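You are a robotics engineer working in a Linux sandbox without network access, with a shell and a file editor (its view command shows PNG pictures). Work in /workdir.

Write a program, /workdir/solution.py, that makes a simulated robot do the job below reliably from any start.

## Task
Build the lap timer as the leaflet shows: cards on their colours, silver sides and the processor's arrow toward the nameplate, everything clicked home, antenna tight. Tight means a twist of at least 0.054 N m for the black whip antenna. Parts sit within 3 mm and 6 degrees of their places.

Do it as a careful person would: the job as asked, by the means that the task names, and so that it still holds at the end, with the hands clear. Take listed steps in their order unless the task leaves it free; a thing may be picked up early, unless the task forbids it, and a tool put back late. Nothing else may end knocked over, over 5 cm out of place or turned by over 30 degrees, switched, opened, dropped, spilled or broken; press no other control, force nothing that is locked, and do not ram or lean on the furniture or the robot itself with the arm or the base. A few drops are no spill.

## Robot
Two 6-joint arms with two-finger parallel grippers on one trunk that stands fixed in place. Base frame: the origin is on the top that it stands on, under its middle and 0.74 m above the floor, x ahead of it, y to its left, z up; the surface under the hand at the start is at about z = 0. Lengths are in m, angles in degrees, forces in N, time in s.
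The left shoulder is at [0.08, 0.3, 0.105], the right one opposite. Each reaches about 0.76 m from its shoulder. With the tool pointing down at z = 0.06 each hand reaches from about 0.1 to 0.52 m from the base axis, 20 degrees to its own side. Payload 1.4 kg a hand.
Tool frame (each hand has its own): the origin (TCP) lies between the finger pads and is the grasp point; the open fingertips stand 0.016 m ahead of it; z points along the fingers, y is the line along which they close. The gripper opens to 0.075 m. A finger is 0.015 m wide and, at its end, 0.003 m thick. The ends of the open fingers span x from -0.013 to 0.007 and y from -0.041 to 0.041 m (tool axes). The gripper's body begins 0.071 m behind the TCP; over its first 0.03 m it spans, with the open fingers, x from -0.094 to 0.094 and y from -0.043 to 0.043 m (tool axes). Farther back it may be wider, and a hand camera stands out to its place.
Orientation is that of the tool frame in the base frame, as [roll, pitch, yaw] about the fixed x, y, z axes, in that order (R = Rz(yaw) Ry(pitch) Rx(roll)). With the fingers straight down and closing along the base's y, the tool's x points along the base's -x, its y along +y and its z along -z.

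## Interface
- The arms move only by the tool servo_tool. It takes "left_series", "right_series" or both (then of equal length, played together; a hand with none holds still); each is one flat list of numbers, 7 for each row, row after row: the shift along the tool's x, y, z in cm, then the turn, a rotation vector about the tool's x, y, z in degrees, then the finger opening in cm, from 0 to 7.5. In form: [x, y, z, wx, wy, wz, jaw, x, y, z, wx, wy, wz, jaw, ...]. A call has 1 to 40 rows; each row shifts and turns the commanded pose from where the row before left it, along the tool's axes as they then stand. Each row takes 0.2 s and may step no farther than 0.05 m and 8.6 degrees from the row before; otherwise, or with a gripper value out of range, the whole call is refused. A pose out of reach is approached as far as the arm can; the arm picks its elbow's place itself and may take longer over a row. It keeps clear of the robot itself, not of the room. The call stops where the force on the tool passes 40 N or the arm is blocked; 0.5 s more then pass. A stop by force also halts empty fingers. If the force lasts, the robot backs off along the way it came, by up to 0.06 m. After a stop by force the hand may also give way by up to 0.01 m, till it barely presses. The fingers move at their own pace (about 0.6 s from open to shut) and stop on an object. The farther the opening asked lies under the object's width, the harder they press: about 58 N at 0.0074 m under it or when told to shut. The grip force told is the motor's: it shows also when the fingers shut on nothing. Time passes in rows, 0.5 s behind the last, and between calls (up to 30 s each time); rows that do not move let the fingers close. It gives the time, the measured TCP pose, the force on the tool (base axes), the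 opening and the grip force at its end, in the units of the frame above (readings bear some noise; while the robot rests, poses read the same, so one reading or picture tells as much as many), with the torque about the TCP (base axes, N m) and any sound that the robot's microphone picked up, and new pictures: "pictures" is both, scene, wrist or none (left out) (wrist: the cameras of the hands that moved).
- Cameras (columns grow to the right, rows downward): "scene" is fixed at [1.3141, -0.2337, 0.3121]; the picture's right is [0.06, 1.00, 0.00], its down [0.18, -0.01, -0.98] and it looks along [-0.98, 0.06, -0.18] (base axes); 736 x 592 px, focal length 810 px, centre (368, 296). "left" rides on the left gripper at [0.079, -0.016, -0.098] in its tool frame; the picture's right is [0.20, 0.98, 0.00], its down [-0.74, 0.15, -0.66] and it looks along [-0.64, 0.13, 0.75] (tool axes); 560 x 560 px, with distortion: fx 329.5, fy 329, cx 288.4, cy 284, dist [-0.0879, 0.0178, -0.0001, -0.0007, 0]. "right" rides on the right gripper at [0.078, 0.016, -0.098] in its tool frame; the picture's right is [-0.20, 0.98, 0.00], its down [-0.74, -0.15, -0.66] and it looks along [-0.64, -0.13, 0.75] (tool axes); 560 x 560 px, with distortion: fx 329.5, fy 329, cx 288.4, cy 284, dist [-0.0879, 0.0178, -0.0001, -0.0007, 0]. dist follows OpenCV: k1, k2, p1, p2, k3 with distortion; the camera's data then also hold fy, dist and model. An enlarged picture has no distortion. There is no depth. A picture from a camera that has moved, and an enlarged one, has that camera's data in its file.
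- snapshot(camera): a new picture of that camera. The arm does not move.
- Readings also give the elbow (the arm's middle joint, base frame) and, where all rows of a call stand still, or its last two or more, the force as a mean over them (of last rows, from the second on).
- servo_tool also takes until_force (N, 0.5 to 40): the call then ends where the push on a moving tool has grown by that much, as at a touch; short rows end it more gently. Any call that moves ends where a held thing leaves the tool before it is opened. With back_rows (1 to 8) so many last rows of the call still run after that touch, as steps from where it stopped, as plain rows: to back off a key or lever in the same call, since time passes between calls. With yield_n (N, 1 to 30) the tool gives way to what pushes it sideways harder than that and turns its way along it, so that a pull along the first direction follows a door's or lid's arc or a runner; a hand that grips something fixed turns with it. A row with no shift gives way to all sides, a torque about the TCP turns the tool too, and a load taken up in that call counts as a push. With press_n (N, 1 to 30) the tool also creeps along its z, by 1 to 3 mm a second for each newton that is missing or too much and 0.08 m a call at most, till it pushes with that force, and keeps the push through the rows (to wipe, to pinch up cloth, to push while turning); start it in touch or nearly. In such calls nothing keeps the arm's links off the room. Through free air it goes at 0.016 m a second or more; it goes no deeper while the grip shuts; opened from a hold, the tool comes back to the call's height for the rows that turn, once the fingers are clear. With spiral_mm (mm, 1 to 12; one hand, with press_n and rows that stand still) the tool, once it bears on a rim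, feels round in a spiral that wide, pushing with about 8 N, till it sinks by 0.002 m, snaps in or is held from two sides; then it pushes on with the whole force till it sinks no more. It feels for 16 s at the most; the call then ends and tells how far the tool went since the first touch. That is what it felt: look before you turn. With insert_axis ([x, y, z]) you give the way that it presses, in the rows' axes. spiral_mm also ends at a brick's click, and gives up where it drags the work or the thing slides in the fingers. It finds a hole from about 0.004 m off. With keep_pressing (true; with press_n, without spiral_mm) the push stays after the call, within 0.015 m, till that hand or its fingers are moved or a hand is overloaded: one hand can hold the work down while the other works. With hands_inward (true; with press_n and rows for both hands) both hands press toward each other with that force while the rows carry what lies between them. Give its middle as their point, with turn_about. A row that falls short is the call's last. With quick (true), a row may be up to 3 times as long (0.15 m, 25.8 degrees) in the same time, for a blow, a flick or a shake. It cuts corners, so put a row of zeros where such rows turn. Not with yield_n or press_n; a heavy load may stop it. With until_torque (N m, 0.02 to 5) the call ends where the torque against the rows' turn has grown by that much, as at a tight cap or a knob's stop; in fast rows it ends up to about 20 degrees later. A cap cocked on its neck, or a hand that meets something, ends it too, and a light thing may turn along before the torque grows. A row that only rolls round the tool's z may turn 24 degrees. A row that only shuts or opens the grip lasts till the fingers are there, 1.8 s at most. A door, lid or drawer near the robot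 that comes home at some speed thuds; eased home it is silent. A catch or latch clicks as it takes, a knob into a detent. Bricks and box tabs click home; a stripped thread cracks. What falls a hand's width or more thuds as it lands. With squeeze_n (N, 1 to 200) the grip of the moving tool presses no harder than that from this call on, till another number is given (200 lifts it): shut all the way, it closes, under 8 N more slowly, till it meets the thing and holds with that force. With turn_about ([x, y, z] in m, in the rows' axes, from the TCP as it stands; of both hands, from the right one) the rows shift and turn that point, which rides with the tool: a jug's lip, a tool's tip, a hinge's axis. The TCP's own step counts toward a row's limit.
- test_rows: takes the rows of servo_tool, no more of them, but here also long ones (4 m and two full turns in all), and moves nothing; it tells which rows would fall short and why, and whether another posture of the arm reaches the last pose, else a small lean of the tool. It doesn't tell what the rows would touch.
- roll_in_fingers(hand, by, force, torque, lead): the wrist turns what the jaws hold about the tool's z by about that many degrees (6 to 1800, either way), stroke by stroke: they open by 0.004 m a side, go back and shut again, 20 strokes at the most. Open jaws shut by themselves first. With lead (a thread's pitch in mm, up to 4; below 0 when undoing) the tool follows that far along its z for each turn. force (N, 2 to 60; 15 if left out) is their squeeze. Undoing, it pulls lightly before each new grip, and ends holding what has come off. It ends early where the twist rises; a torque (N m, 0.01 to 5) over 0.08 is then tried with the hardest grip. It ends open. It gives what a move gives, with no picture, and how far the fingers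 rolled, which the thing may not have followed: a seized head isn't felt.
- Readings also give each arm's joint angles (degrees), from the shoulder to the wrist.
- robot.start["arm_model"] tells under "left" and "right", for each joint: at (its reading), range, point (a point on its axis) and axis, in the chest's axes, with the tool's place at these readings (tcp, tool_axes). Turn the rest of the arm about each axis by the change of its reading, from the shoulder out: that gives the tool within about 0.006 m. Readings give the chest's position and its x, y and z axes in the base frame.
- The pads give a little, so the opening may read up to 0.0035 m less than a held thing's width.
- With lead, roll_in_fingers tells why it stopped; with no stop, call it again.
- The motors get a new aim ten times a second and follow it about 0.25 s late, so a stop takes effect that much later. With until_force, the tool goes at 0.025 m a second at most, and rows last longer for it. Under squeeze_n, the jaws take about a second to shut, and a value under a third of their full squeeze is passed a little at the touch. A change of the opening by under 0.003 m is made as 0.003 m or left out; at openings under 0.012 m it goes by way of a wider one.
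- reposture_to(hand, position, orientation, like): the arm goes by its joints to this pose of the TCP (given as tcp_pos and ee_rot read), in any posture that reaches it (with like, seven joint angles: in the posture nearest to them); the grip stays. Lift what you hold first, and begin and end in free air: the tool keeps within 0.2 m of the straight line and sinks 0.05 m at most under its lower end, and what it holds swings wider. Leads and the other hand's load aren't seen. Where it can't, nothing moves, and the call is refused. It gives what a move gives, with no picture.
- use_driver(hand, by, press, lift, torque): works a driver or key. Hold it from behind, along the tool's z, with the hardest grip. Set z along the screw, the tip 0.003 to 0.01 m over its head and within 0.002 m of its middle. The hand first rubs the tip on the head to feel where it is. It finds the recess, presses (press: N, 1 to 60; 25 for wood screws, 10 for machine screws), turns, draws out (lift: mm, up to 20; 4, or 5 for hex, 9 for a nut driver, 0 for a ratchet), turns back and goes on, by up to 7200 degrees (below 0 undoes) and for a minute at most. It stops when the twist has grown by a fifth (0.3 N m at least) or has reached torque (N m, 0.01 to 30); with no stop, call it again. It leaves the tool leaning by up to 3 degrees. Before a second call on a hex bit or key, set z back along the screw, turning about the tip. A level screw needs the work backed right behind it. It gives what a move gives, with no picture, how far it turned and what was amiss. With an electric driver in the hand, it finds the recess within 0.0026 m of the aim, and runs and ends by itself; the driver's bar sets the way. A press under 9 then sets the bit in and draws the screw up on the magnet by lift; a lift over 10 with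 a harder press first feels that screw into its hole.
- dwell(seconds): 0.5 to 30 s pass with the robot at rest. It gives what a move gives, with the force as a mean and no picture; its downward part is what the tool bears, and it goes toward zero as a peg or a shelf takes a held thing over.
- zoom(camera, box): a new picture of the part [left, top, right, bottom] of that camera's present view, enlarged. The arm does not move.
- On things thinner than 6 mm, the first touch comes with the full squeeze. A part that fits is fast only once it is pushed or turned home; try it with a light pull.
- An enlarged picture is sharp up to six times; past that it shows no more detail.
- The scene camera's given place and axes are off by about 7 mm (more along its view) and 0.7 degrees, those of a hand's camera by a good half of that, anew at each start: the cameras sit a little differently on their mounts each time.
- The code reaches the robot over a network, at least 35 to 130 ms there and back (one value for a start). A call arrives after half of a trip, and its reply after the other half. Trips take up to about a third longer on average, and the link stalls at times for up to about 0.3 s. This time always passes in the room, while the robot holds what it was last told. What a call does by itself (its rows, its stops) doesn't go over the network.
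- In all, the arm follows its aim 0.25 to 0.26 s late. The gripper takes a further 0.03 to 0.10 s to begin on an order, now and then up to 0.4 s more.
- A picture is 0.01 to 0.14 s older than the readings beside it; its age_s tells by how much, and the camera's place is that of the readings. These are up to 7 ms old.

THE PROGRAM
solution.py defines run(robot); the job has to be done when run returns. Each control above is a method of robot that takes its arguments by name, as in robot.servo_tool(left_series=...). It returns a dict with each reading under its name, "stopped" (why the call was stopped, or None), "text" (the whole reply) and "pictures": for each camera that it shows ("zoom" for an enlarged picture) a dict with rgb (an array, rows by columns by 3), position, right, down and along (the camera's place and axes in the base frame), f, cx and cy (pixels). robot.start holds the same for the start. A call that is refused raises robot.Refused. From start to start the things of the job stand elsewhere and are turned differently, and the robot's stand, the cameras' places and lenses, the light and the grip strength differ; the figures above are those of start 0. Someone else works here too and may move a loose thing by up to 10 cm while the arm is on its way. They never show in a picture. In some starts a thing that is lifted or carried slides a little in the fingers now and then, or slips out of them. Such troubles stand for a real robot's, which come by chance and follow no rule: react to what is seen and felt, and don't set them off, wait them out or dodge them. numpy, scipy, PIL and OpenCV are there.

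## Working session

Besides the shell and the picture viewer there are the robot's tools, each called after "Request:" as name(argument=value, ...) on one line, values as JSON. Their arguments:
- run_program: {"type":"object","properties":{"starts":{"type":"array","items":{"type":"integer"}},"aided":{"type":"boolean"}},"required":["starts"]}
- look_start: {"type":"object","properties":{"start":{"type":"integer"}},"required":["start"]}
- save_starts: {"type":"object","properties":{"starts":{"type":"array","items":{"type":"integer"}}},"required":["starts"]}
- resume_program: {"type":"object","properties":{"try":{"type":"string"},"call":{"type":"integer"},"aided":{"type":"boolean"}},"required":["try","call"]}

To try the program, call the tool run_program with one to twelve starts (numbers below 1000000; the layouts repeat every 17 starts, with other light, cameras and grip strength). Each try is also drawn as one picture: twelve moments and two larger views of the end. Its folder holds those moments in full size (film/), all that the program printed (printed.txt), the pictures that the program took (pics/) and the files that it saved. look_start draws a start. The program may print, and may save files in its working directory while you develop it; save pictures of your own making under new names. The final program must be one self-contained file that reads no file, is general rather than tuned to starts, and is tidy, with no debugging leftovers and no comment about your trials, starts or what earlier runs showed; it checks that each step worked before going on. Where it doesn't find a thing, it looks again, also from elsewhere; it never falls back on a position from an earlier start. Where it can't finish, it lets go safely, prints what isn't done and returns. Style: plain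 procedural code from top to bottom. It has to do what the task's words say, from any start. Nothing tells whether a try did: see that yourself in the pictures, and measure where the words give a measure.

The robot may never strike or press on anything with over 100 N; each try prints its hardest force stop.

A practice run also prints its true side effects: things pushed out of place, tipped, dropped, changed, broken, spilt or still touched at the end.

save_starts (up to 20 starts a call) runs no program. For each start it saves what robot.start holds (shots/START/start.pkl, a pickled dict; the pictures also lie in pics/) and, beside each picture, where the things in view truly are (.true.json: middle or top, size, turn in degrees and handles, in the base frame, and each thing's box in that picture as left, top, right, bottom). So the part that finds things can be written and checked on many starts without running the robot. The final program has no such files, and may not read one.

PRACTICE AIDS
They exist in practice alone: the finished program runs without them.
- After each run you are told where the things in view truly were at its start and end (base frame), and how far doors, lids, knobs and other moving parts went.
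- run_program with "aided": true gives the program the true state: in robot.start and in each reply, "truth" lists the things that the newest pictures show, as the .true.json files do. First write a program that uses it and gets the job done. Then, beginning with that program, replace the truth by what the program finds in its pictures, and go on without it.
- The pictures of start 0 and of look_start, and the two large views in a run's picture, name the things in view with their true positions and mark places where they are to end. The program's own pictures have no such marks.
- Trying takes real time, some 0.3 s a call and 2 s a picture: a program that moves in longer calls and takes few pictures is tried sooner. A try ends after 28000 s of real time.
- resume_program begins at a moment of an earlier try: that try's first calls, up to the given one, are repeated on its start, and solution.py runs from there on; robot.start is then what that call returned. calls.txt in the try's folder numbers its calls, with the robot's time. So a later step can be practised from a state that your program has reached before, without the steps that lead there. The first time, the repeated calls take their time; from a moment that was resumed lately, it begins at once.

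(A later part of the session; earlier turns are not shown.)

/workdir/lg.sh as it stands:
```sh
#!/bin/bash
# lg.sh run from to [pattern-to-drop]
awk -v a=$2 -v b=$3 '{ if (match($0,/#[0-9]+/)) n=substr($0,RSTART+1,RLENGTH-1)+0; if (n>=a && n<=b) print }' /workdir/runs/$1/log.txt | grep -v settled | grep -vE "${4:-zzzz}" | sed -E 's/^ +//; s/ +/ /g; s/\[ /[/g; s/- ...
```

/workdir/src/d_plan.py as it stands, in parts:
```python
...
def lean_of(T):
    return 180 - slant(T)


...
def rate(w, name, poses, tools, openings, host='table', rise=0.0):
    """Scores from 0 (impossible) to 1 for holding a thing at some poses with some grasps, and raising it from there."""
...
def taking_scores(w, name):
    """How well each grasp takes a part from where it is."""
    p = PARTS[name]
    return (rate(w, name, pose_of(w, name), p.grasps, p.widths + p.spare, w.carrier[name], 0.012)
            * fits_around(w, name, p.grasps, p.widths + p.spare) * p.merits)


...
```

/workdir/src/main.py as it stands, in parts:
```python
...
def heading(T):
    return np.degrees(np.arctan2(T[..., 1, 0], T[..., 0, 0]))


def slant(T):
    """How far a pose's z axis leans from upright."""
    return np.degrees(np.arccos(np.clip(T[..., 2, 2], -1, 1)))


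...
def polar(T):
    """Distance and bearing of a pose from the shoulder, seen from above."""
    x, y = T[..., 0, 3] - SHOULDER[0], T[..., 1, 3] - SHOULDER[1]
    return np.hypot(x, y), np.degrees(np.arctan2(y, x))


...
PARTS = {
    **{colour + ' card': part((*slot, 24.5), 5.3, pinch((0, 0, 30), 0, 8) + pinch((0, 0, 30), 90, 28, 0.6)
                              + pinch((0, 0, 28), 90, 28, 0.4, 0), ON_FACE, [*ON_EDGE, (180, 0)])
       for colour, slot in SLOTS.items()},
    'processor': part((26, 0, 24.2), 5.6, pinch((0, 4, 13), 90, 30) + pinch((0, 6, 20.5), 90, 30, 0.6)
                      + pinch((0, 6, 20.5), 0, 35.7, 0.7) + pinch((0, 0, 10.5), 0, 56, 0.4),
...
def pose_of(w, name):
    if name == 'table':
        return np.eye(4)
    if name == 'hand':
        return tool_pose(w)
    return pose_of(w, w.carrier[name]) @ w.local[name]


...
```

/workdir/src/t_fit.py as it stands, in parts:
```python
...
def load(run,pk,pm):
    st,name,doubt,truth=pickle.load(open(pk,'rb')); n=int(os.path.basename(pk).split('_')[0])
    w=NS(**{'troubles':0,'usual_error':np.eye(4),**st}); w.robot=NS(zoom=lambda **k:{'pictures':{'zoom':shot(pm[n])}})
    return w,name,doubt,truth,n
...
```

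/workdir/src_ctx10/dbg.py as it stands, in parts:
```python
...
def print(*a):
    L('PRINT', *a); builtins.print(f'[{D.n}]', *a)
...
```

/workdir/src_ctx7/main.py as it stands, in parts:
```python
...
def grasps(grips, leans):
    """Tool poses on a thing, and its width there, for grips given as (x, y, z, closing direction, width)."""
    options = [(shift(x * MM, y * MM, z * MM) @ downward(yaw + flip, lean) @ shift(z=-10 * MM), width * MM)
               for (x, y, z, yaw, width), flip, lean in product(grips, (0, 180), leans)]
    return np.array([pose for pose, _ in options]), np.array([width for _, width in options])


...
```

```bash
cd /workdir/src; cat b_vision.py
```

```text
# --------------------------------------------------------------------------------------- seeing

# For each colour: its hue, the leeway in that, and its least saturation.
HUES = {'red': (-2, 13, 0.22), 'orange': (19, 10, 0.3), 'gold': (40, 14, 0.16), 'yellow': (47, 14, 0.25),
        'green': (130, 28, 0.17), 'teal': (184, 16, 0.2), 'blue': (220, 15, 0.27), 'purple': (270, 24, 0.22)}
GREYS = {'black': 0, 'dark': 0.5, 'grey': 2, 'white': 3, 'table': 3}
GOOD_FIT = 0.45


def camera_pose(shot):
    return untwist(twist(frame(shot['position'], np.transpose([shot['right'], shot['down'], shot['along']]))))


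def table_colour(rgb):
    pixels = rgb[::4, ::4].reshape(-1, 3).astype(float)
    bright = pixels.mean(1)
    return np.median(pixels[(np.ptp(pixels, axis=1) < 0.3 * bright) & (bright > 0.7 * np.percentile(bright, 97))], 0)


def picture(w, points=None, margin=0.0):
    """A picture of some points with a margin around them, or of all in view, with a map for each colour.

    'shade' is the map of light once more, for edges of which either side may be the lighter one;
    'tint' is the faint blue-green of the clear cover.
    """
    lens = w.lens
    size = lens['rgb'].shape[0]
    centre, half = np.full(2, size / 2), size / 2
    if points is not None:
        seen = apply(inv(tool_pose(w) @ w.mount), points)
        rays = np.clip(seen[:, :2] / np.maximum(seen[:, 2:], 0.02), -1.1, 1.1)
        r2 = (rays**2).sum(1, keepdims=True)
        pixels = rays * (1 + lens['dist'][0] * r2 + lens['dist'][1] * r2**2) * lens['f'] + (lens['cx'], lens['cy'])
        pixels = np.clip(pixels, 0, size)
        half = np.clip(np.ptp(pixels, axis=0).max() / 2 + 4 + margin / norm(seen.mean(0)) * lens['f'], size / 12, half)
        centre = np.clip((pixels.min(0) + pixels.max(0)) / 2, half, size - half)
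    shot = w.robot.zoom(camera='right', box=[int(edge) for edge in (*(centre - half), *(centre + half))])['pictures']['zoom']
    w.reading = camera_pose(shot) @ inv(camera_pose(lens)) @ w.first_reading
    rgb = cv2.GaussianBlur((shot['rgb'] * w.white.mean() / w.white).astype(np.float32), (0, 0), 0.7)
    hue = cv2.cvtColor(rgb, cv2.COLOR_RGB2HSV)[..., 0]
    saturation = np.ptp(rgb, axis=2) / (rgb.max(2) + 20)
    maps = {name: np.clip((saturation - least) / 0.1 + 0.5, 0, 1)
            * np.clip((leeway - np.abs((hue - own + 180) % 360 - 180)) / 5 + 0.5, 0, 1)
            for name, (own, leeway, least) in HUES.items()}
    maps['light'] = maps['shade'] = np.log((rgb.mean(2) + 10) / np.float32(w.white.mean() + 10))
    tint = np.log((rgb[..., 1] + rgb[..., 2] + 20) / (2 * rgb[..., 0] + 20))
    maps['tint'] = 25 * cv2.GaussianBlur(np.clip(tint, -0.04, 0.12), (0, 0), 1)
    return SimpleNamespace(rgb=rgb, maps=maps, f=shot['f'], centre=np.array([shot['cx'], shot['cy']]),
                           reading=w.reading, camera=tool_pose(w) @ w.mount,
                           hand=moved(inv(w.mount), hand_shape(w.reply['right_finger_gap'])))


def project(view, points):
    return points[..., :2] / points[..., 2:] * view.f + view.centre


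def sight_lines(view, pixels):
    return np.c_[(pixels - view.centre) / view.f, np.ones(len(pixels))]


def sample(image, pixels):
    return cv2.remap(image, pixels.astype(np.float32), None, cv2.INTER_LINEAR, borderMode=cv2.BORDER_REPLICATE)


def cast(view, scene, pixels, see_through=None):
    """Which solid of a scene, given in the camera's frame, shows at each pixel (-1: none), and how far off."""
    rays = sight_lines(view, pixels)
    hit, depth = np.full(len(rays), -1), np.full(len(rays), np.inf)
    for index, s in enumerate(scene):
        along = rays @ s.planes[:, :3].T
        crossing = -s.planes[:, 3] / np.where(along == 0, 1e-12, along)
        enter, leave = np.where(along < 0, crossing, 0).max(1), np.where(along >= 0, crossing, np.inf).min(1)
        nearer = (enter < leave) & (enter < depth) & (s.paint != see_through)
        hit[nearer], depth[nearer] = index, enter[nearer]
    return hit, depth


def backdrop(view, solids):
    """The hand and those of the solids that come into a picture, in the camera's frame."""
    edge = sight_lines(view, np.array([(0, 0), view.rgb.shape[1::-1]]))[:, :2]

    def in_view(p):
        return ((p[:, :2] > edge[0] * p[:, 2:]).any(0) & (p[:, :2] < edge[1] * p[:, 2:]).any(0)).all()

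    return [s for s in view.hand + moved(inv(view.camera), solids) if in_view(s.points)]


def contrast(inside, outside):
    """The map in which the edge between two paints shows, and by what factor the step is to be taken."""
    if inside in ('clear', 'rim'):
        return 'tint', int(outside in GREYS)
    if inside in HUES and inside != outside:
        return inside, 1
    if outside in HUES and inside != outside:
        return outside, -1
    if inside in GREYS and outside in GREYS:
        return 'light', 2 * np.sign(GREYS[inside] - GREYS[outside])
    return 'shade', 2 * (outside != 'hidden')


def outline(view, T, solids, others, step):
    """Points on the edges that a thing at T should show, with their pixels, normals and contrasts."""
    own = moved(inv(view.camera) @ T, solids)
    scene = own + others
    points, normals, owner = [np.zeros((0, 3))], [np.zeros((0, 2))], []
    for index, s in enumerate(own):
        if s.points[:, 2].min() < 0.02:
            continue
        pixels = project(view, s.points)
        a = cv2.convexHull(pixels.astype(np.float32), returnPoints=False)[:, 0]
        b = np.roll(a, -1)
        sides = pixels[b] - pixels[a]
        length = norm(sides, axis=1)
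        ends = np.r_[0, np.cumsum(length)]
        at = np.arange(step / 2, ends[-1], step)
        k = np.searchsorted(ends, at) - 1
        t = (at - ends[k]) / length[k] * s.points[a[k], 2]
        t = (t / (t + (ends[k + 1] - at) / length[k] * s.points[b[k], 2]))[:, None]
        points.append(s.points[a[k]] * (1 - t) + s.points[b[k]] * t)
        normals.append(sides[k, ::-1] * (1, -1) / length[k, None])
        owner += [index] * len(k)
    points, normals, owner = np.vstack(points), np.vstack(normals), np.array(owner, int)
    pixels = project(view, points)
    shown = ((pixels > 4) & (pixels < view.rgb.shape[0] - 5)).all(1)
    points, normals, owner, pixels = points[shown], normals[shown], owner[shown], pixels[shown]
    paints = np.array([s.paint for s in scene] + ['table'])
    (inner, inner_depth), (outer, outer_depth) = (cast(view, scene, pixels + d * normals, 'clear') for d in (-1.5, 2.5))
    behind_pane = cast(view, [s for s in scene if s.paint == 'clear'], pixels)[1] < points[:, 2] - 2 * MM
    depth = points[:, 2]
    contrasts = [contrast(a, b) for a, b in zip(paints[owner], paints[outer])]
    cues, factors = np.array([c for c, _ in contrasts], str), np.array([f for _, f in contrasts], float)
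    keep = ((paints[inner] == paints[np.where(paints[owner] == 'clear', outer, owner)])
            & ((paints[outer] != paints[owner]) | (outer >= len(own))) & (factors != 0)
            & (outer_depth > depth * (1 - 6 / view.f) - MM)
            & (inner_depth > depth - np.where(inner == owner, 0.03, 2 * MM)))
    return SimpleNamespace(points=apply(inv(T) @ view.camera, points[keep]), pixels=pixels[keep], normals=normals[keep],
                           cues=cues[keep], factors=factors[keep], depth=depth[keep],
                           faint=(np.isin(cues, ('shade', 'gold')) | behind_pane | (cues == 'tint') & (outer >= 0))[keep])


def edge_offsets(view, edges, reach):
    """How far along its normal each edge truly lies, in pixels, and whether it shows at all."""
    steps = np.arange(-reach - 4, reach + 5)
    lines = edges.pixels[:, None] + edges.normals[:, None] * steps[:, None]
    profile = np.zeros(lines.shape[:2])
    for cue in set(edges.cues):
        these = edges.cues == cue
        profile[these] = sample(view.maps[cue], lines[these]) * edges.factors[these, None]
    drop = (profile[:, 2:-6] + profile[:, 3:-5] - profile[:, 5:-3] - profile[:, 6:-2]) / 2
    drop = np.where((edges.cues == 'shade')[:, None], np.abs(drop), drop)
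    best = np.argmax(np.tanh(drop) * (1 - 0.4 * (steps[4:-4] / reach)**2), 1)
    every = np.arange(len(best))
    window = every[:, None], best[:, None] + np.arange(1, 8)
    rgb = sample(view.rgb, lines)[window]
    across = rgb[:, :1] - rgb[:, -1:]
    share = np.clip(((rgb - rgb[:, -1:]) * across).sum(2) / ((across**2).sum(2) + 1e-3), 0, 1)
    share = np.where((edges.cues == 'tint')[:, None], profile[window], share)
    slope = np.maximum(share[:, :-1] - share[:, 1:], 0)**2 + 1e-9
    return best - reach + slope @ (np.arange(6) - 2.5) / slope.sum(1), drop[every, best] > 0.3


def slide(view, T, solids, others, span):
    """Shifts a thing across the picture, by up to span, to where its edges agree best; also tells how well."""
    edges = outline(view, T, solids, others, 9)
    if len(edges.points) < 8:
        return T, 0.0
    scale = np.median(edges.depth) / view.f
    stride = max(2, int(span / scale / 10))
    offsets = np.array(list(product(np.arange(-10, 11) * stride, repeat=2)))
    score = np.zeros(len(offsets))
    for cue in set(edges.cues) - {'shade'}:
        these = edges.cues == cue
        blurred = cv2.blur(view.maps[cue], (stride | 1, stride | 1))
        inner, outer = (sample(blurred, (edges.pixels[these] + d * edges.normals[these])[:, None] + offsets)
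                        for d in (-stride, stride))
        score += np.tanh((inner - outer) * edges.factors[these, None]).sum(0)
    best = np.argmax(score * (1 - 0.1 * (offsets**2).sum(1) / (10 * stride)**2))
    return shift(*view.camera[:3, :2] @ offsets[best] * scale) @ T, score[best] / ((edges.cues != 'shade').sum() + 10)


def agreement(view, T, solids, others):
    """What share of the edges of a thing at T lie on edges in the picture; faint ones that don't show count less."""
    edges = outline(view, T, solids, others, 5)
    if len(edges.points) < 12:
        return 0.0
    offsets, shown = edge_offsets(view, edges, 4)
    close = shown & (np.abs(offsets) < np.maximum(np.where(edges.cues == 'tint', 2.5, 1.5), 0.3 * MM * view.f / edges.depth))
    return close.sum() / (np.where(edges.faint & ~shown, 0.25, 1).sum() + 15)


def fit(view, T, solids, others, expected, leeway):
    """Moves a thing from T until its edges lie on those in the picture; also tells their agreement.

    The columns of leeway are the twists by which it may well differ from the expected pose.
    """
    prior = inv(leeway @ leeway.T + np.diag([1e-9] * 3 + [1e-3] * 3))
    for reach in (20, 9, 4):
        edges = outline(view, T, solids, others, 5)
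        if len(edges.points) < 12:
            return T, 0.0
        offsets, shown = edge_offsets(view, edges, reach)
        if shown.sum() < 12:
            return T, 0.0
        points, normals = edges.points[shown], edges.normals[shown]
        goal = ((edges.pixels * edges.normals).sum(1) + offsets)[shown]
        for turn in range(6):
            relative = inv(view.camera) @ T
            seen = apply(relative, points)
            miss = goal - (project(view, seen) * normals).sum(1)
            slope = np.c_[normals, -(normals * seen[:, :2]).sum(1) / seen[:, 2]] * view.f / seen[:, 2:] @ relative[:3, :3]
            slope = np.c_[slope, np.radians(np.cross(points, slope))]
            noise = max(0.6, 1.2 * np.median(np.abs(miss)), (reach - 4) * 0.6 * 0.7**turn)
            weighted = slope.T / (1 + (miss / noise)**2)**2 / (3 * noise)**2
            T = T @ untwist(np.linalg.solve(weighted @ slope + prior, weighted @ miss + prior @ twist(inv(T) @ expected)))
    return T, agreement(view, T, solids, others)


def leeway(w, name, T, doubt):
    """By what twists a thing may seem to differ from T: six for its own moves, then six for the arm's error."""
    at_tool = adjoint(inv(T) @ tool_pose(w))
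    if w.carrier.get(name) == 'hand':
        return np.c_[at_tool * np.array([1, 0.5, 1, 300, 1500, 300]) * doubt, np.zeros((6, 6))]
    if name in FLAT:
        own = np.array([1, 1, 0, 0, 0, 400]) * doubt
    elif w.carrier.get(name) in FLAT:
        own = np.array([0.25, 0.25, 1, 600, 600, 600]) * doubt
    else:
        tip = min(doubt * (300 if name == 'cover' else 1000), 12)
        own = np.array([doubt, doubt, doubt / 2, tip, tip, min(doubt * 1000, 12)])
    arm = np.array([6 * MM] * 3 + [1.5] * 3) * w.drift
    if name not in LARGE:
        own[3:], arm[3:] = np.hypot(own[3:], arm[3:]), 0
    return np.c_[adjoint(frame((0, 0, 0), T[:3, :3].T)) * own, at_tool * arm]


def resting(name, T, turn):
    """The poses in which a part at T would lie flat on the table, turning by less than so many degrees."""
    poses = [level(T @ inv(lie)) @ lie for lie in PARTS[name].lies if slant(T @ inv(lie)) < turn]
    return [grounded(name, shift(*middle(name, T) - middle(name, flat)) @ flat) for flat in poses]


def settled(w, name, T):
    """A part's pose, put right onto the table where nothing is under it, and flat where it is nearly so."""
    down = next(iter(resting(name, T, 3)), grounded(name, T))
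    free = clearance(specks(apply(down, grid(SHAPES[name], 0.02))), surroundings(w, name), MM) > -2 * MM
    return down if free else T


def register(w, name, expected, seen, leeways):
    """Takes in a sighting: shares the surprise between the thing's place and the arm's error."""
    carrier = w.carrier.get(name, 'table')
    if carrier == 'hand':
        assign(w, name, carrier, seen)
        return
    shares = np.linalg.pinv(leeways) @ twist(inv(expected) @ seen)
    T = seen @ untwist(-leeways[:, 6:] @ shares[6:])
    if carrier == 'table':
        T = level(T) if name in FLAT else settled(w, name, T)
    change = T @ inv(seen) if name in LARGE else shift(*middle(name, T) - middle(name, seen))
    link = unrolled(w.reading)
    w.error = inv(link) @ change @ tool_pose(w) @ inv(w.reading) @ link
    w.drift = 0.15 if name in FLAT else max(0.15, 0.6 * w.drift)
    assign(w, name, carrier, T)


def stray(w, name, doubt):
    """How far from where it is believed a thing may show."""
    if w.carrier[name] == 'hand':
        return 2.5 * doubt
    return 2.5 * doubt + w.drift * (0.012 + 0.05 * norm((pose_of(w, name) - tool_pose(w))[:3, 3]))


def variants(w, view, name):
    """A thing's believed pose, and others from which to try a fit: nearer and farther, or tipped."""
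    T = pose_of(w, name)
    if name in FLAT or w.carrier[name] in FLAT and name != 'antenna':
        return shift(*np.outer(view.camera[:3, 2], (0, -7, 7, -14, 14)) * MM) @ T
    if w.carrier[name] == 'hand':
        pivot, turns = tool_pose(w) @ shift(z=0.01), spin(Y, (0, -12, 12, -25, 25, -45, 45))
    else:
        angles = (-4, 4) if name == 'cover' else (-18, 18)
        pivot, turns = level(T) @ shift(z=T[2, 3]), np.r_[[np.eye(4)], spin(X, angles), spin(Y, angles)]
    return pivot @ turns @ inv(pivot) @ T


def measure(w, view, name, doubt):
    """Measures a thing that should be within about `doubt` of where it is believed; tells whether it is there."""
    def note(seen, quality, bonus=0.0):
        if carrier not in FLAT or norm(middle(name, seen) - middle(name, T)) < 0.012:
            swing = norm(twist(inv(T) @ seen)[3:]) if carrier == 'hand' else 0
            results.append((quality + bonus - 0.005 * swing, quality + bonus, seen))

    def fit_near(start, expected, leeways, bonus=0.0):
        start, _ = slide(view, start, solids, others, stray(w, name, doubt))
        note(*fit(view, start, solids, others, start if expected is None else expected, leeways), bonus)

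    def best():
        return max(results, key=lambda result: result[0])

    view.camera = tool_pose(w) @ w.mount
    T, solids, carrier = pose_of(w, name), assembly(w, name), w.carrier[name]
    others, leeways, results = backdrop(view, surroundings(w, name)), leeway(w, name, T, doubt), [(0, 0, T)]
    note(*fit(view, T, solids, others, T, leeways))
    if carrier == 'hand':  # it counts as having slipped only where that fits clearly better
        note(T, agreement(view, T, solids, others), 0.06)
        sight = middle(name, T) - view.camera[:3, 3]
        for depth, bonus in ((0, 0), (-3 * MM, -0.05), (3 * MM, -0.05)):
            if best()[0] < 0.9:
                fit_near(shift(*sight / norm(sight) * depth) @ T, None, leeways, bonus)
    elif best()[0] < 0.75:
        fit_near(T, T, leeways)
    if carrier == 'table' and name == 'processor':  # it rocks on its connector
        for start in resting(name, T, 30):
            fit_near(start, start, leeways, 0.02)
    for start in variants(w, view, name):
        if best()[0] < 0.65:
            fit_near(start, start, 4 * leeways, -0.1)
    _, quality, seen = best()
    if quality >= GOOD_FIT:
        register(w, name, T, seen, leeways)
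    return quality >= GOOD_FIT


def look(w, name, doubt=1 * MM, focus=None):
    """Measures a thing in a new picture of it, or of some points on it."""
    points = apply(pose_of(w, name), corners(assembly(w, name)) if focus is None else focus)
    return measure(w, picture(w, points, stray(w, name, doubt)), name, doubt)


def attitudes(name):
    """All ways in which a thing may stand or lie on the table."""
    lies = [np.eye(4)]
    if name in PARTS:
        lies += [lie for lie in PARTS[name].lies if slant(lie) > 1]
    if name == 'processor':
        lies += [*spin(X, (-45, -20, 20, 45)), *spin(Y, (-48, 48))]
    if name == 'cover':
        lies += [*spin(X, (-20, 20)), *spin(Y, (-20, 20))]
    yaws = np.arange(0, 180 if name == 'cover' else 360, 10 if name in FLAT else 15)
    return grounded(name, (spin(Z, yaws)[:, None] @ np.array(lies)).reshape(-1, 4, 4))


def spots(view, mark, others, farthest):
    """Sight lines to the blobs that could be a certain solid on the table, the likeliest first."""
    mask = view.maps[mark.paint] > 0.5 if mark.paint in HUES else view.maps['light'] < -0.7
    count, _, stats, middles = cv2.connectedComponentsWithStats(cv2.morphologyEx(
        mask.astype(np.uint8), cv2.MORPH_CLOSE, np.ones((5, 5), np.uint8)))
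    hit, behind = cast(view, others, middles[1:])
    rays = sight_lines(view, middles[1:]) @ view.camera[:3, :3].T
    depth = (mark.points[:, 2].mean() - view.camera[2, 3]) / np.minimum(rays[:, 2], -1e-3)
    size = np.sqrt(stats[1:, cv2.CC_STAT_AREA] / np.prod(np.sort(np.ptp(mark.points, axis=0))[1:])) * depth / view.f
    reach = norm((view.camera[:3, 3] + rays * depth[:, None] - SHOULDER)[:, :2], axis=1)
    likely = (size > 0.25) & (size < 1.7) & (reach < farthest) & (stats[1:, cv2.CC_STAT_AREA] > 12)
    likely &= (depth < behind + 0.05) & ~np.isin(np.array([s.paint for s in others] + ['table'])[hit], ['hidden', mark.paint])
    return rays[likely][np.argsort(np.abs(size[likely] - 0.8))][:4]


def buried(name, T, solids):
    """Whether a part at T would lie largely within some solids."""
    return (clearance(specks(apply(T, grid(SHAPES[name], 0.005)))[:, None], solids, MM) < 0).mean() > 0.4


def find(w, name, overview):
    """Looks for a thing anywhere in the present view; tells whether it has been found."""
    solids, known = assembly(w, name), surroundings(w, name)
    mark = next((s for s in solids if s.paint in HUES and np.ptp(s.points, axis=0).max() > 0.02), solids[0])
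    poses = attitudes(name)
    marks = apply(poses, mark.points).mean(1)
    for ray in spots(overview, mark, backdrop(overview, known), 0.95 if name in LARGE else 0.75):
        eye = overview.camera[:3, 3]
        offsets = eye + ray * ((marks[:, 2:] - eye[2]) / ray[2]) - marks
        guesses = shift(*offsets.T) @ poses
        view = picture(w, apply(guesses, corners(solids)).reshape(-1, 3), 0.01)
        others = backdrop(view, known)
        trials = sorted((slide(view, T, solids, others, 0.02) for T in guesses), key=lambda trial: -trial[1])
        results = []
        for T, _ in trials[:4]:
            T = level(T) if name in FLAT else T
            leeways = leeway(w, name, T, 0.025)
            results.append((T, leeways, *fit(view, T, solids, others, T, leeways)))
        T, leeways, seen, quality = max(results, key=lambda result: result[3])
        unhidden, whole = (len(outline(view, seen, solids, scene, 9).points) for scene in (others, []))
        quality *= min(1, 1.5 * unhidden / (whole + 1))
        if quality > GOOD_FIT + 0.1 and not (name in PARTS and buried(name, seen, known)):
            w.carrier[name] = 'table'
            register(w, name, T, seen, leeways)
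            return True
    return False
```

```bash
cd /workdir/src; cat t_plan.py; cat dbg.py; ls /workdir/runs/037_start42 | head -20
```

```text
"""kinematic mock: whole flow with perfect sight. usage: t_plan.py v|q layout..."""
import pickle,sys,time,json,glob,numpy as np,traceback
import main as m
from types import SimpleNamespace as NS
from scipy.spatial.transform import Rotation
np.set_printoptions(precision=1,suppress=True,linewidth=200)
NAMES={'base':'timer base','card stand':'receiver stand','parts stand':'small parts stand','leaflet':'leaflet','processor':'purple processor board','cover':'clear cover'}
def pp(T): return f"({T[0,3]*1000:.0f},{T[1,3]*1000:.0f},{T[2,3]*1000:.0f} h{m.heading(T):.0f} s{m.slant(T):.0f} r{m.polar(T)[0]*1000:.0f})"
O={k:getattr(m,k) for k in dir(m) if callable(getattr(m,k))}
import os
DROP=int(os.environ.get('DROP',0)); SEED=DROP
def world(n):
    w,t=pickle.load(open(f'/workdir/pics/w{n}.pkl','rb'))
    w.error=w.usual_error=np.eye(4); w.lost=set(); w.reading=m.read_pose(w.reply); w.clicked=False; w.ease=0.55; w.troubles=0; w.fast=set()
    for k,v in NAMES.items():
        old=w.local.get(k); pts=m.corners(m.SHAPES[k]); c=(pts.min(0)+pts.max(0))/2
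        T=m.spin(2,t[v]['yaw'])
        if t[v]['tilt']>2 and old is not None and n!=5: T=m.frame((0,0,0),old[:3,:3])
        T=m.shift(*t[v]['centre'][:2]-m.apply(T,c[None])[0,:2],-m.apply(T,pts)[:,2].min())@T
        w.carrier[k]='table'; w.local[k]=T
    return w
def test(n,verbose):
    w=world(n); S=NS(cmd=m.read_pose(w.reply),width=0,strokes=0,calls=0,rows=0,pics=0,worst=(1,''),ctx='',minslack=(99,''))
    class Refused(Exception): pass
    def servo_tool(right_series,**o):
        rows=np.array(right_series).reshape(-1,7); S.calls+=1; S.rows+=len(rows)
        for r in rows:
            assert np.linalg.norm(r[:3])<=5 and np.linalg.norm(r[3:6])<=(24 if abs(r[3])+abs(r[4])+np.linalg.norm(r[:3])<1e-3 else 8.6),r
            S.cmd=S.cmd@m.untwist(r[:6]*(.01,.01,.01,1,1,1))
            sl=m.slack(S.cmd)
            if sl<S.minslack[0]: S.minslack=(round(float(sl),1),S.ctx)
        T=m.tool_at(np.clip(m.joints(S.cmd),m.LOWEST,m.HIGHEST)); S.cmd=T
        S.strokes+='until_torque' in o
        return {**w.reply,'right_tcp_pos':T[:3,3],'right_ee_rot':Rotation.from_matrix(T[:3,:3]).as_euler('xyz',degrees=True),'right_finger_gap':max(rows[-1,6]/100,S.width if rows[-1,6]==0 else 0),
           'heard':'snap' if o.get('press_n',0)>9 else '','stopped':'torque' if 'until_torque' in o and S.strokes>3 else None}
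    w.robot=NS(servo_tool=servo_tool,Refused=Refused)
    def look(w,name,doubt=0,focus=None):
        S.pics+=1
        if name=='antenna' and w.carrier[name]=='base': w.local[name]=m.PARTS[name].seats[0]
        return True
    m.search=lambda w:w.lost.clear(); m.look=look; m.picture=lambda *a:None; m.measure=lambda *a:True
    def close_in(w,name,grasp,width,focus=None): S.width=width; return O['close_in'](w,name,grasp,width,focus)
    def let_go(w): S.width=0; return O['let_go'](w)
    m.close_in=close_in; m.let_go=let_go
    ev=[]
    def E(s):
        ev.append(s)
        if verbose: print('   ',s)
    def put(w,name,host,seat):
        S.ctx='put '+name; g=np.linalg.inv(w.local[name])
        E(f"put {name} lean{np.degrees(np.arcsin(g[2,0])):.0f}/{m.lean_of(g):.0f} w{w.width*1000:.0f} {host}"+(pp(seat) if host=='table' else '')); return O['put'](w,name,host,seat)
    def grip(w,name,grasp,*a):
        S.ctx='grip '+name
        if verbose: E(f"grip {name} {grasp[:3,3]*1000} lean{m.lean_of(m.pose_of(w,name)@grasp):.0f} at {pp(m.pose_of(w,name))}")
        return O['grip'](w,name,grasp,*a)
    def slide_base(w,path):
        O['slide_base'](w,path); E(f"slide {len(path)} {pp(path[0])}->{pp(m.pose_of(w,'base'))} goal {pp(path[-1])}")
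    def pull_cover(w):
        S.ctx='pull'; O['pull_cover'](w); E('pull '+pp(m.pose_of(w,'cover')))
    m.put=put; m.grip=grip; m.slide_base=slide_base; m.pull_cover=pull_cover; m.print=lambda *a:E('!!'+' '.join(map(str,a)))
    t0=time.time(); rem=list(m.PARTS)
    try:
        rng=np.random.default_rng(n+100*SEED); left=[]
        while rem:
            name=rem[0]
            if DROP and name!='red card':
                p=m.PARTS[name]; src=m.pose_of(w,name)[:2,3]; dst=m.pose_of(w,'base')[:2,3]
                rm=m.room_map(m.surroundings(w,name),w.blocked)
                while True:
                    xy=src+(dst-src)*rng.uniform()+rng.normal(size=2)*0.04
                    k=rng.integers(len(p.lies)) if name in ('processor','cover') or rng.uniform()<0.15 else rng.integers(len(p.rests))
                    T=m.grounded(name,m.shift(*xy)@m.spin(2,rng.uniform(0,360))@p.lies[k])
                    if m.room(rm,T,name)>0.006 and m.polar(T)[0]<0.6: break
                m.assign(w,name,'table',T); E(f'\n   DROP {name} {pp(T)} lie{k}')
            if not m.install(w,rem):
                left.append(name); w.carrier[name],w.local[name]='base',m.PARTS[name].seats[0]; w.width=S.width=0; w.lost=set()
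            rem.pop(0)
        rem=left
        m.withdraw(w)
    except Exception: traceback.print_exc()
    print(n,'left',rem,'%.0fs'%(time.time()-t0),'calls',S.calls,'rows',S.rows,'pics',S.pics,'slack',S.minslack)
    if not verbose: print('    '+'; '.join(e for e in ev if not (e.startswith('put') and e.endswith('base') and int(e.split('/')[1].split()[0])<=8 and (' w8 ' in e or 'card' not in e))))
if __name__=='__main__':
    for i in map(int,sys.argv[2:]): test(i,sys.argv[1]=='v')


# ======================================================================== debugging tail
import pickle, time, os, sys, traceback, builtins
np.set_printoptions(precision=1, suppress=True, linewidth=220)
D = SimpleNamespace(n=0, depth=0, log=open('log.txt', 'w', buffering=1), view=None, fits=[], w=None, truth={}, names=None, k=0, sub=0)
os.makedirs('st', exist_ok=True)
TN = {'base': 'timer base', 'card stand': 'receiver stand', 'parts stand': 'small parts stand', 'leaflet': 'leaflet',
      'processor': 'purple processor board', 'cover': 'clear cover', 'log stick': 'orange log stick', 'antenna': 'black whip antenna',
      **{c + ' card': c + ' receiver card' for c in SLOTS}}
def L(*a):
    builtins.print('  ' * D.depth + ' '.join(map(str, a)), file=D.log)
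def print(*a):
    L('PRINT', *a); builtins.print(f'[{D.n}]', *a)
def tw(T):
    return twist(T) * (1000, 1000, 1000, 1, 1, 1)
def pp(T):
    return f"({T[0,3]*1000:.0f},{T[1,3]*1000:.0f},{T[2,3]*1000:.0f} h{heading(T):.0f} s{slant(T):.0f})"
class Proxy:
    def __init__(s, r):
        s.r, s.start, s.Refused = r, r.start, r.Refused
    def __getattr__(s, name):
        def call(**k):
            D.n += 1; D.sub = 0
            try:
                r = getattr(s.r, name)(**k)
            except s.Refused as e:
                L(f'#{D.n} {name} REFUSED {e}'); raise
            if 'truth' in r:
                t = r['truth']
                D.truth.update(t if isinstance(t, dict) else {x['name']: x for x in t})
            if name == 'servo_tool':
                rows = np.array(k['right_series']).reshape(-1, 7)
                o = {a: b for a, b in k.items() if a != 'right_series'}
                L(f"#{D.n} t{r['time_s']:.0f} {len(rows)}r {rows[:,:6].sum(0)*(10,10,10,1,1,1)} j{rows[-1,6]*10:.0f} {o or ''} -> {pp(read_pose(r))} g{r['right_finger_gap']*1000:.1f} F{np.array(r['right_contact_force'])} Mz{r['right_wrist_torque'][2]:.2f} sl{slack(read_pose(r)):.0f}",
                  r.get('heard') or '', r['stopped'] or '')
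            return r
        return call
def traced(name, show=lambda *a, **k: '', top=False):
    f = globals()[name]
    def g(w, *a, **k):
        D.w = w
        if top and D.depth == 0 and D.names:
            pickle.dump((snapshot(w), D.names, D.truth), open(f's{D.n}.pkl', 'wb'))
        L(f'>{name}', show(w, *a, **k), f'@{D.n}' if top else ''); D.depth += 1; t0 = time.process_time()
        try:
            return f(w, *a, **k)
        except Exception as e:
            if not isinstance(e, (RuntimeError, LookupError)) or isinstance(e, (KeyError, IndexError)):
                L(traceback.format_exc())
            raise
        finally:
            D.depth -= 1
            if name.startswith('plan') and time.process_time() - t0 > 2: L(f'  cpu {time.process_time() - t0:.1f}')
    globals()[name] = g
_fit = fit
def fit(view, T, solids, others, expected, leeway):
    r = _fit(view, T, solids, others, expected, leeway)
    D.fits.append((view, T, solids, others, expected, leeway, *r))
    return r
def overlay(tag):
    if not D.fits: return
    view, T, solids, others, expected, lee, seen, q = max(D.fits, key=lambda f: f[-1])
    im = np.clip(view.rgb, 0, 255).astype(np.uint8)[..., ::-1].copy()
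    for P, col in ((expected, (255, 128, 0)), (seen, (0, 0, 255))):
        e = outline(view, P, solids, others, 7)
        if P is seen and len(e.points):
            off, sh = edge_offsets(view, e, 3); ok = sh & (np.abs(off) < 1.5)
        for i, p in enumerate(e.pixels):
            cv2.circle(im, tuple((p * 16).astype(int)), 14, (0, 255, 0) if P is seen and ok[i] else col, -1, cv2.LINE_AA, 4)
    cv2.putText(im, f'{D.n} {tag} {q:.2f}', (4, 18), 0, 0.6, (255, 0, 255), 2)
    D.sub += 1
    cv2.imwrite(f"v{D.n:04d}_{tag.replace(' ', '')}{D.sub if D.sub > 1 else ''}.jpg", im, [1, 85])
def raw(view):
    return dict(rgb=np.clip(view.rgb, 0, 255).astype(np.uint8), f=view.f, centre=view.centre, reading=view.reading, camera=view.camera)
def vs_truth(w, name):
    t = D.truth.get(TN[name])
    if not t: return ''
    T = pose_of(w, name); ref = 'base' if name != 'base' and 'base' in w.carrier and w.carrier[name] in ('base', 'hand') else None
    pts = corners(SHAPES[name]); c = apply(T, (pts.min(0) + pts.max(0))[None] / 2)[0]
    if ref and TN[ref] in D.truth:
        b = D.truth[TN[ref]]; B = shift(*b['centre'][:2]) @ spin(Z, b['yaw'])
        tc = apply(inv(B), np.array([t['centre']]))[0]; c = apply(inv(pose_of(w, ref)), c[None])[0]
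        return f"| inbase est {c*1000} true {tc*1000} yaw {heading(inv(pose_of(w, ref)) @ T):.1f}/{(t['yaw']-b['yaw']+180)%360-180:.1f} tilt {slant(T):.1f}/{t['tilt']}"
    return f"| err {(c - t['centre'])*1000} yaw {(heading(T)-t['yaw']+180)%360-180:.1f} tilt {slant(T):.1f}/{t['tilt']}"
_measure = measure
def snapshot(w):
    state = {x: y for x, y in vars(w).items() if x != 'robot'}
    state['reply'] = {x: y for x, y in state['reply'].items() if x not in ('pictures', 'truth', 'text')}
    state['lens'] = {**w.lens, 'rgb': np.zeros((560, 1, 1), np.uint8)}; state['blocked'] = w.blocked.astype(bool)
    return state
def measure(w, view, name, doubt):
    D.fits = []; before = inv(tool_pose(w)) @ pose_of(w, name); drift = w.drift
    pickle.dump(({**snapshot(w), 'blocked': None, 'lane': []}, name, doubt, D.truth), open(f"st/{D.n}_{name}.pkl", 'wb'))
    ok = _measure(w, view, name, doubt)
    L(f"#{D.n} look {name} d{doubt*1000:.0f} dr{drift:.2f} q", *(f'{f[-1]:.2f}' for f in D.fits), 'OK' if ok else 'FAIL',
      tw(inv(before) @ inv(tool_pose(w)) @ pose_of(w, name)), vs_truth(w, name))
    overlay(name)
    return ok
_find = find
def find(w, name, overview):
    D.fits = []; pickle.dump(({**snapshot(w), 'blocked': None, 'lane': []}, name, None, D.truth), open(f"st/{D.n}_f{name}.pkl", 'wb'))
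    ok = _find(w, name, overview)
    if D.fits:
        L(f"#{D.n} find {name} q", *(f'{f[-1]:.2f}' for f in D.fits), f'FOUND {pp(pose_of(w, name))} {vs_truth(w, name)}' if ok else '')
        overlay('f' + name)
    return ok
_calibrate = calibrate
def calibrate(w):
    D.fits = []; m = w.mount; _calibrate(w); overlay('cal'); L('calibrate', [round(float(max(f[-1] for f in D.fits[i:i + 15])), 2) for i in range(0, len(D.fits), 15)], tw(w.mount @ inv(m)))
_plan_move = plan_move
def plan_move(w, name, to_base):
    r = _plan_move(w, name, to_base)
    L(f'grasp {r[0][:3,3]*1000} lean {lean_of(r[0]):.0f} z{r[0][:3,2]*10} w{r[1]*1000:.0f} -> {r[2]} {pp(r[3])}')
    return r
_plan_slide = plan_slide
def plan_slide(w, names):
    r = _plan_slide(w, names); L('slide', len(r), pp(r[0]), pp(r[-1])); return r
_survey = survey
def survey(w):
    _survey(w)
    L('error', tw(w.error), 'blocked', w.blocked.sum())
    cv2.imwrite('map.png', np.dstack([w.blocked * 255, (room_map(surroundings(w), np.zeros(MAP_SIZE)) < 0) * 255, 0 * w.blocked]).astype(np.uint8)[::-1, ::-1])
_install = install
def install(w, names):
    D.names = list(names)
    if STOP and STOP(w, names): raise LookupError('debug stop')
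    return _install(w, names)
for n_ in ('search', 'move_part', 'bring_base', 'screw_home', 'confirm'):
    traced(n_, lambda w, *a: a if a and isinstance(a[0], str) else '', True)
for n_ in ('survey', 'pull_cover', 'slide_base', 'back_off', 'withdraw', 'let_go', 'plan_slide'):
    traced(n_)
for n_ in ('grip', 'close_in', 'lift', 'put', 'plan_move', 'press_home'):
    traced(n_, lambda w, *a: a[0])
traced('travel', lambda w, T: pp(T))
STOP, RESUME = None, None
_run = run
def run(robot):
    robot = Proxy(robot); t0 = time.process_time()
    if not RESUME:
        _run(robot)
    else:
        state, remaining, D.truth = pickle.load(open(f'/workdir/runs/{RESUME[0]}/s{RESUME[1]}.pkl', 'rb'))
        w = SimpleNamespace(**state, robot=robot); D.n = RESUME[1]; w.reply = {**w.reply, **robot.start}
        try:
            while remaining and install(w, remaining):
                print(f'The {remaining.pop(0)} is home.')
        except LookupError as e:
            print(e)
        withdraw(w)
    builtins.print(f'calls {D.n} cpu {time.process_time() - t0:.0f}')
calls.txt
film
film.png
log.txt
map.png
pics
printed.txt
s102.pkl
s144.pkl
s185.pkl
s187.pkl
s222.pkl
s224.pkl
s263.pkl
s265.pkl
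s303.pkl
s305.pkl
s323.pkl
s328.pkl
s333.pkl
```

```bash
cd /workdir/src; cat > t_flip.py <<'EOF'
import pickle, numpy as np, main as m
from types import SimpleNamespace as NS
np.set_printoptions(precision=2,suppress=True,linewidth=200)
st,names,truth=pickle.load(open('/workdir/runs/037_start42/s328.pkl','rb'))
w=NS(**st)
def pp(T): return f"({T[0,3]*1000:.0f},{T[1,3]*1000:.0f},{T[2,3]*1000:.0f} h{m.heading(T):.0f} s{m.slant(T):.0f} r{m.polar(T)[0]*1000:.0f})"
for k in w.carrier: print(k,w.carrier[k],pp(m.pose_of(w,k)))
name='processor'; p=m.PARTS[name]
t=m.taking_scores(w,name)
for i in np.flatnonzero(t>0): print(i,p.grasps[i][:3,3]*1000,'lean part',m.lean_of(p.grasps[i]).round(),'world',m.lean_of(m.pose_of(w,name)@p.grasps[i]).round(),p.widths[i],t[i].round(2))
print('rate',m.rate(w,name,m.pose_of(w,name),p.grasps,p.widths+p.spare,'table',0.012).max())
print(truth['purple processor board'])
EOF
python3 t_flip.py; /workdir/lg.sh 037_start42 305 335
```

```text
green card base (288,-366,24 h37 s0 r238)
red card base (265,-336,24 h37 s0 r208)
blue card base (302,-308,24 h37 s0 r242)
yellow card base (325,-338,24 h37 s0 r268)
log stick parts stand (259,-28,7 h3 s0 r337)
antenna parts stand (197,-31,6 h3 s0 r302)
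base table (333,-309,0 h37 s0 r273)
card stand table (284,-195,0 h26 s0 r247)
parts stand table (264,-28,0 h3 s0 r341)
leaflet table (593,224,0 h-0 s0 r747)
processor table (259,158,20 h62 s180 r500)
cover table (618,-365,0 h-5 s0 r562)
0 [0. 4. 3.] lean part 180.0 world 0.0 0.03 0.0
1 [0.   5.31 3.09] lean part 172.0 world 8.0 0.03 0.01
48 [0. 4. 3.] lean part 180.0 world 0.0 0.03 0.0
49 [-0.  4.  3.] lean part 180.0 world 0.0 0.03 0.06
50 [-0.    2.69  3.09] lean part 172.0 world 8.0 0.03 0.01
96 [0.   5.31 3.09] lean part 172.0 world 8.0 0.03 0.02
97 [0. 4. 3.] lean part 180.0 world 0.0 0.03 0.06
345 [-2.59  0.    0.84] lean part 165.0 world 15.0 0.056 0.21
346 [-3.83  0.    1.26] lean part 158.0 world 22.0 0.056 0.18
347 [-5.    0.    1.84] lean part 150.0 world 30.0 0.056 0.16
348 [-6.09  0.    2.57] lean part 142.0 world 38.0 0.056 0.15
349 [-7.07  0.    3.43] lean part 135.0 world 45.0 0.056 0.14
rate 0.530963900895636
{'name': 'purple processor board', 'centre': [0.245, 0.164, 0.01], 'size': [0.03, 0.056, 0.02], 'yaw': 63.0, 'tilt': 180, 'foot_top_z': [0.0, 0.02]}
#305 look green card d2 dr0.15 q 0.83 OK [-0.1 0.2 0.2 -0.1 -0.2 0 ] | inbase est [-70.1 -19 42.7] true [-69.6 -19.2 42 ] yaw -0.0/0.0 tilt 0.3/1
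PRINT The green card is home.
>move_part ('processor', True) @305
>plan_move processor 
grasp [-1.3 6 30.4] lean 7 z[1.3 0 -9.9] w36 -> table (230,124,0 h166 s0)
>grip processor 
>travel (256,85,72 h-87 s162) 
#306 t370 2r [-1.9 -0.7 -22.1 4.5 -3.9 -0.3] j52 -> (284,-360,119 h-142 s170) g52.0 F[-0.6 0.3 -1.7] Mz-0.01 sl22 
#307 t373 15r [-409.8 248.4 119.3 -15.5 -10.9 -53.3] j52 -> (250,86,74 h-88 s165) g52.0 F[2 1.3 0.1] Mz0.06 sl30 
#308 t374 2r [-1.5 1.4 1.8 -0.5 -0.4 -0.4] j52 -> (250,90,73 h-87 s164) g52.0 F[0.1 0.1 -0.1] Mz0.00 sl30 
#309 look processor d5 dr1.00 q 0.25 0.63 0.40 0.63 OK [-7.9 -5.6 4.7 -0.3 0 0.6] | err [9 0.7 0 ] yaw -0.3 tilt 25.0/25
#310 t376 3r [-5.2 7 16.8 -0.2 -0.1 -0.8] j52 -> (242,98,59 h-86 s164) g52.0 F[-0.5 -0.3 1.5] Mz0.03 sl33 
#311 look processor d1 dr0.69 q 0.64 0.65 0.33 0.65 OK [-0.1 -0.6 -0.4 0 0 0.1] | err [9.2 0.5 0 ] yaw -0.2 tilt 25.0/25
>close_in processor 
#312 t378 4r [-1.3 -0.1 23.5 0.2 0.2 0.1] j52 -> (242,106,38 h-86 s164) g52.0 F[0.1 -1.5 0.9] Mz0.00 sl35 
#313 look processor d1 dr0.51 q 0.74 0.74 0.33 0.74 OK [0 0.6 0 0.1 0 -0.1] | err [9.4 0.4 0 ] yaw -0.3 tilt 25.0/25
#314 t379 2r [0.5 -1.1 0.8 0.4 0 0.2] j52 -> (242,107,37 h-86 s164) g52.0 F[-0.2 -0.3 0.3] Mz0.01 sl36 
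#315 look processor d1 dr0.32 q 0.73 0.73 0.31 0.73 OK [-0.1 -0.1 0 0.1 0 -0.1] | err [9.5 0.3 0 ] yaw -0.5 tilt 25.0/25
#316 t381 1r [0 0 0 0 0 0] j0 -> (242,107,36 h-86 s164) g35.2 F[0.9 0.3 2 ] Mz0.03 sl36 
>lift processor 
#317 t383 6r [-4.3 -0.6 -15.4 0 0 0 ] j0 -> (242,105,44 h-86 s165) g35.2 F[-2.3 -6.1 -2 ] Mz-0.01 sl34 
#318 t384 3r [-3.9 -0.4 -14.5 0 0 0 ] j0 -> (242,104,58 h-86 s165) g35.2 F[0.7 2.1 -0.8] Mz0.00 sl31 
#319 look processor d2 dr0.31 q 0.89 0.91 0.89 0.82 OK [0.7 0.6 0.6 -0.3 1.6 -0.5] | inbase est [181 381 32.3] true [171.7 377.3 32 ] yaw -124.4/-123.0 tilt 25.9/24
>plan_move processor 
grasp [-2.5 6 29 ] lean 9 z[1.6 0.1 -9.9] w36 -> table (469,-107,0 h108 s0)
>put processor 
>travel (464,-112,59 h109 s171) 
#320 t387 4r [-31.6 -6.5 -91.4 6.3 -11.3 -1.4] j0 -> (242,104,155 h-84 s152) g0.0 F[0.4 0.3 0.6] Mz-0.02 sl31 stopped in row 4 (right hand): the held thing left the tool; the commanded pose 
PRINT processor: the fingers have lost their hold
>back_off 
>let_go 
#321 t388 1r [0 0 0 0 0 0] j14 -> (242,104,155 h-84 s152) g13.9 F[0.8 0.5 0.3] Mz0.01 sl30 
#322 t389 4r [0.5 -0.6 -18 0 0 0 ] j14 -> (240,96,166 h-84 s153) g13.9 F[-0.2 0.9 -0.7] Mz-0.03 sl28 
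#323 t391 3r [-4.9 -2 -22.7 0 0 0 ] j14 -> (238,89,189 h-84 s153) g13.9 F[-1.1 -0.5 -1 ] Mz-0.02 sl23 
>search @323
>travel (163,-18,270 h-110 s147) 
#324 t392 5r [55 55.7 -129.7 4.6 -4.6 22.7] j0 -> (164,-10,275 h-110 s146) g0.0 F[1 -1.2 0.1] Mz0.07 sl14 
#325 t393 2r [5.8 2.2 2.3 0.4 1 0.1] j0 -> (160,-15,269 h-110 s148) g0.0 F[0.2 -0.6 -1.4] Mz0.06 sl13 
#326 look leaflet d4 dr1.00 q 0.57 0.57 0.70 0.70 0.70 0.70 0.69 OK [-3.7 1.8 9.2 1.8 0.6 0.2] | err [16.6 -16.2 -0.5] yaw -1.4 tilt 0.0/0
#328 find processor q 0.84 0.77 0.49 0.50 FOUND (259,158,20 h62 s180) | err [14.4 -5.6 0 ] yaw -1.5 tilt 180.0/180
>move_part ('processor', True) @328
>plan_move processor 
PRINT processor: no way to move the processor
>back_off 
>move_part ('processor', True) @328
>plan_move processor 
PRINT processor: no way to move the processor
>back_off 
>move_part ('processor', True) @328
>plan_move processor 
PRINT processor: no way to move the processor
>back_off 
>search @328
>travel (163,-18,270 h-110 s147) 
#329 t398 1r [-1.7 -0.7 0.1 -0.2 -0.6 0.1] j0 -> (161,-15,270 h-110 s148) g0.0 F[-0.9 4.5 5.6] Mz-0.06 sl13 
#330 t399 2r [-1 0.9 0.7 -0.2 -0.1 0 ] j0 -> (160,-14,269 h-110 s147) g0.0 F[0.6 1.1 1.6] Mz0.02 sl14 
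#331 look leaflet d4 dr1.00 q 0.59 0.58 0.70 0.70 0.70 0.70 0.70 OK [-3.1 3.2 9 1.9 0.6 -0.3] | err [15.9 -16.7 -0.5] yaw -1.4 tilt 0.0/0
#333 find processor q 0.85 0.78 0.36 0.46 FOUND (259,157,20 h62 s180) | err [13.8 -6.7 0 ] yaw -1.4 tilt 180.0/180
>move_part ('processor', True) @333
>plan_move processor 
PRINT processor: no way to move the processor
>back_off 
>move_part ('processor', True) @333
>plan_move processor 
PRINT processor: no way to move the processor
>back_off 
>move_part ('processor', True) @333
>plan_move processor 
PRINT processor: no way to move the processor
>back_off 
>move_part ('processor', True) @333
>plan_move processor 
PRINT processor: no way to move the processor
>back_off 
>search @333
>travel (163,-18,270 h-110 s147) 
#334 t405 2r [0.1 -1.1 -0.1 -0.1 -0.1 0 ] j0 -> (160,-13,269 h-110 s147) g0.0 F[0.1 1.4 1.1] Mz-0.03 sl14 
#335 look leaflet d4 dr1.00 q 0.58 0.57 0.70 0.70 0.69 0.69 0.69 OK [-0.4 1.5 8.3 1.7 0.7 -0.7] | err [15.8 -17 -0.5] yaw -1.4 tilt 0.0/0
```

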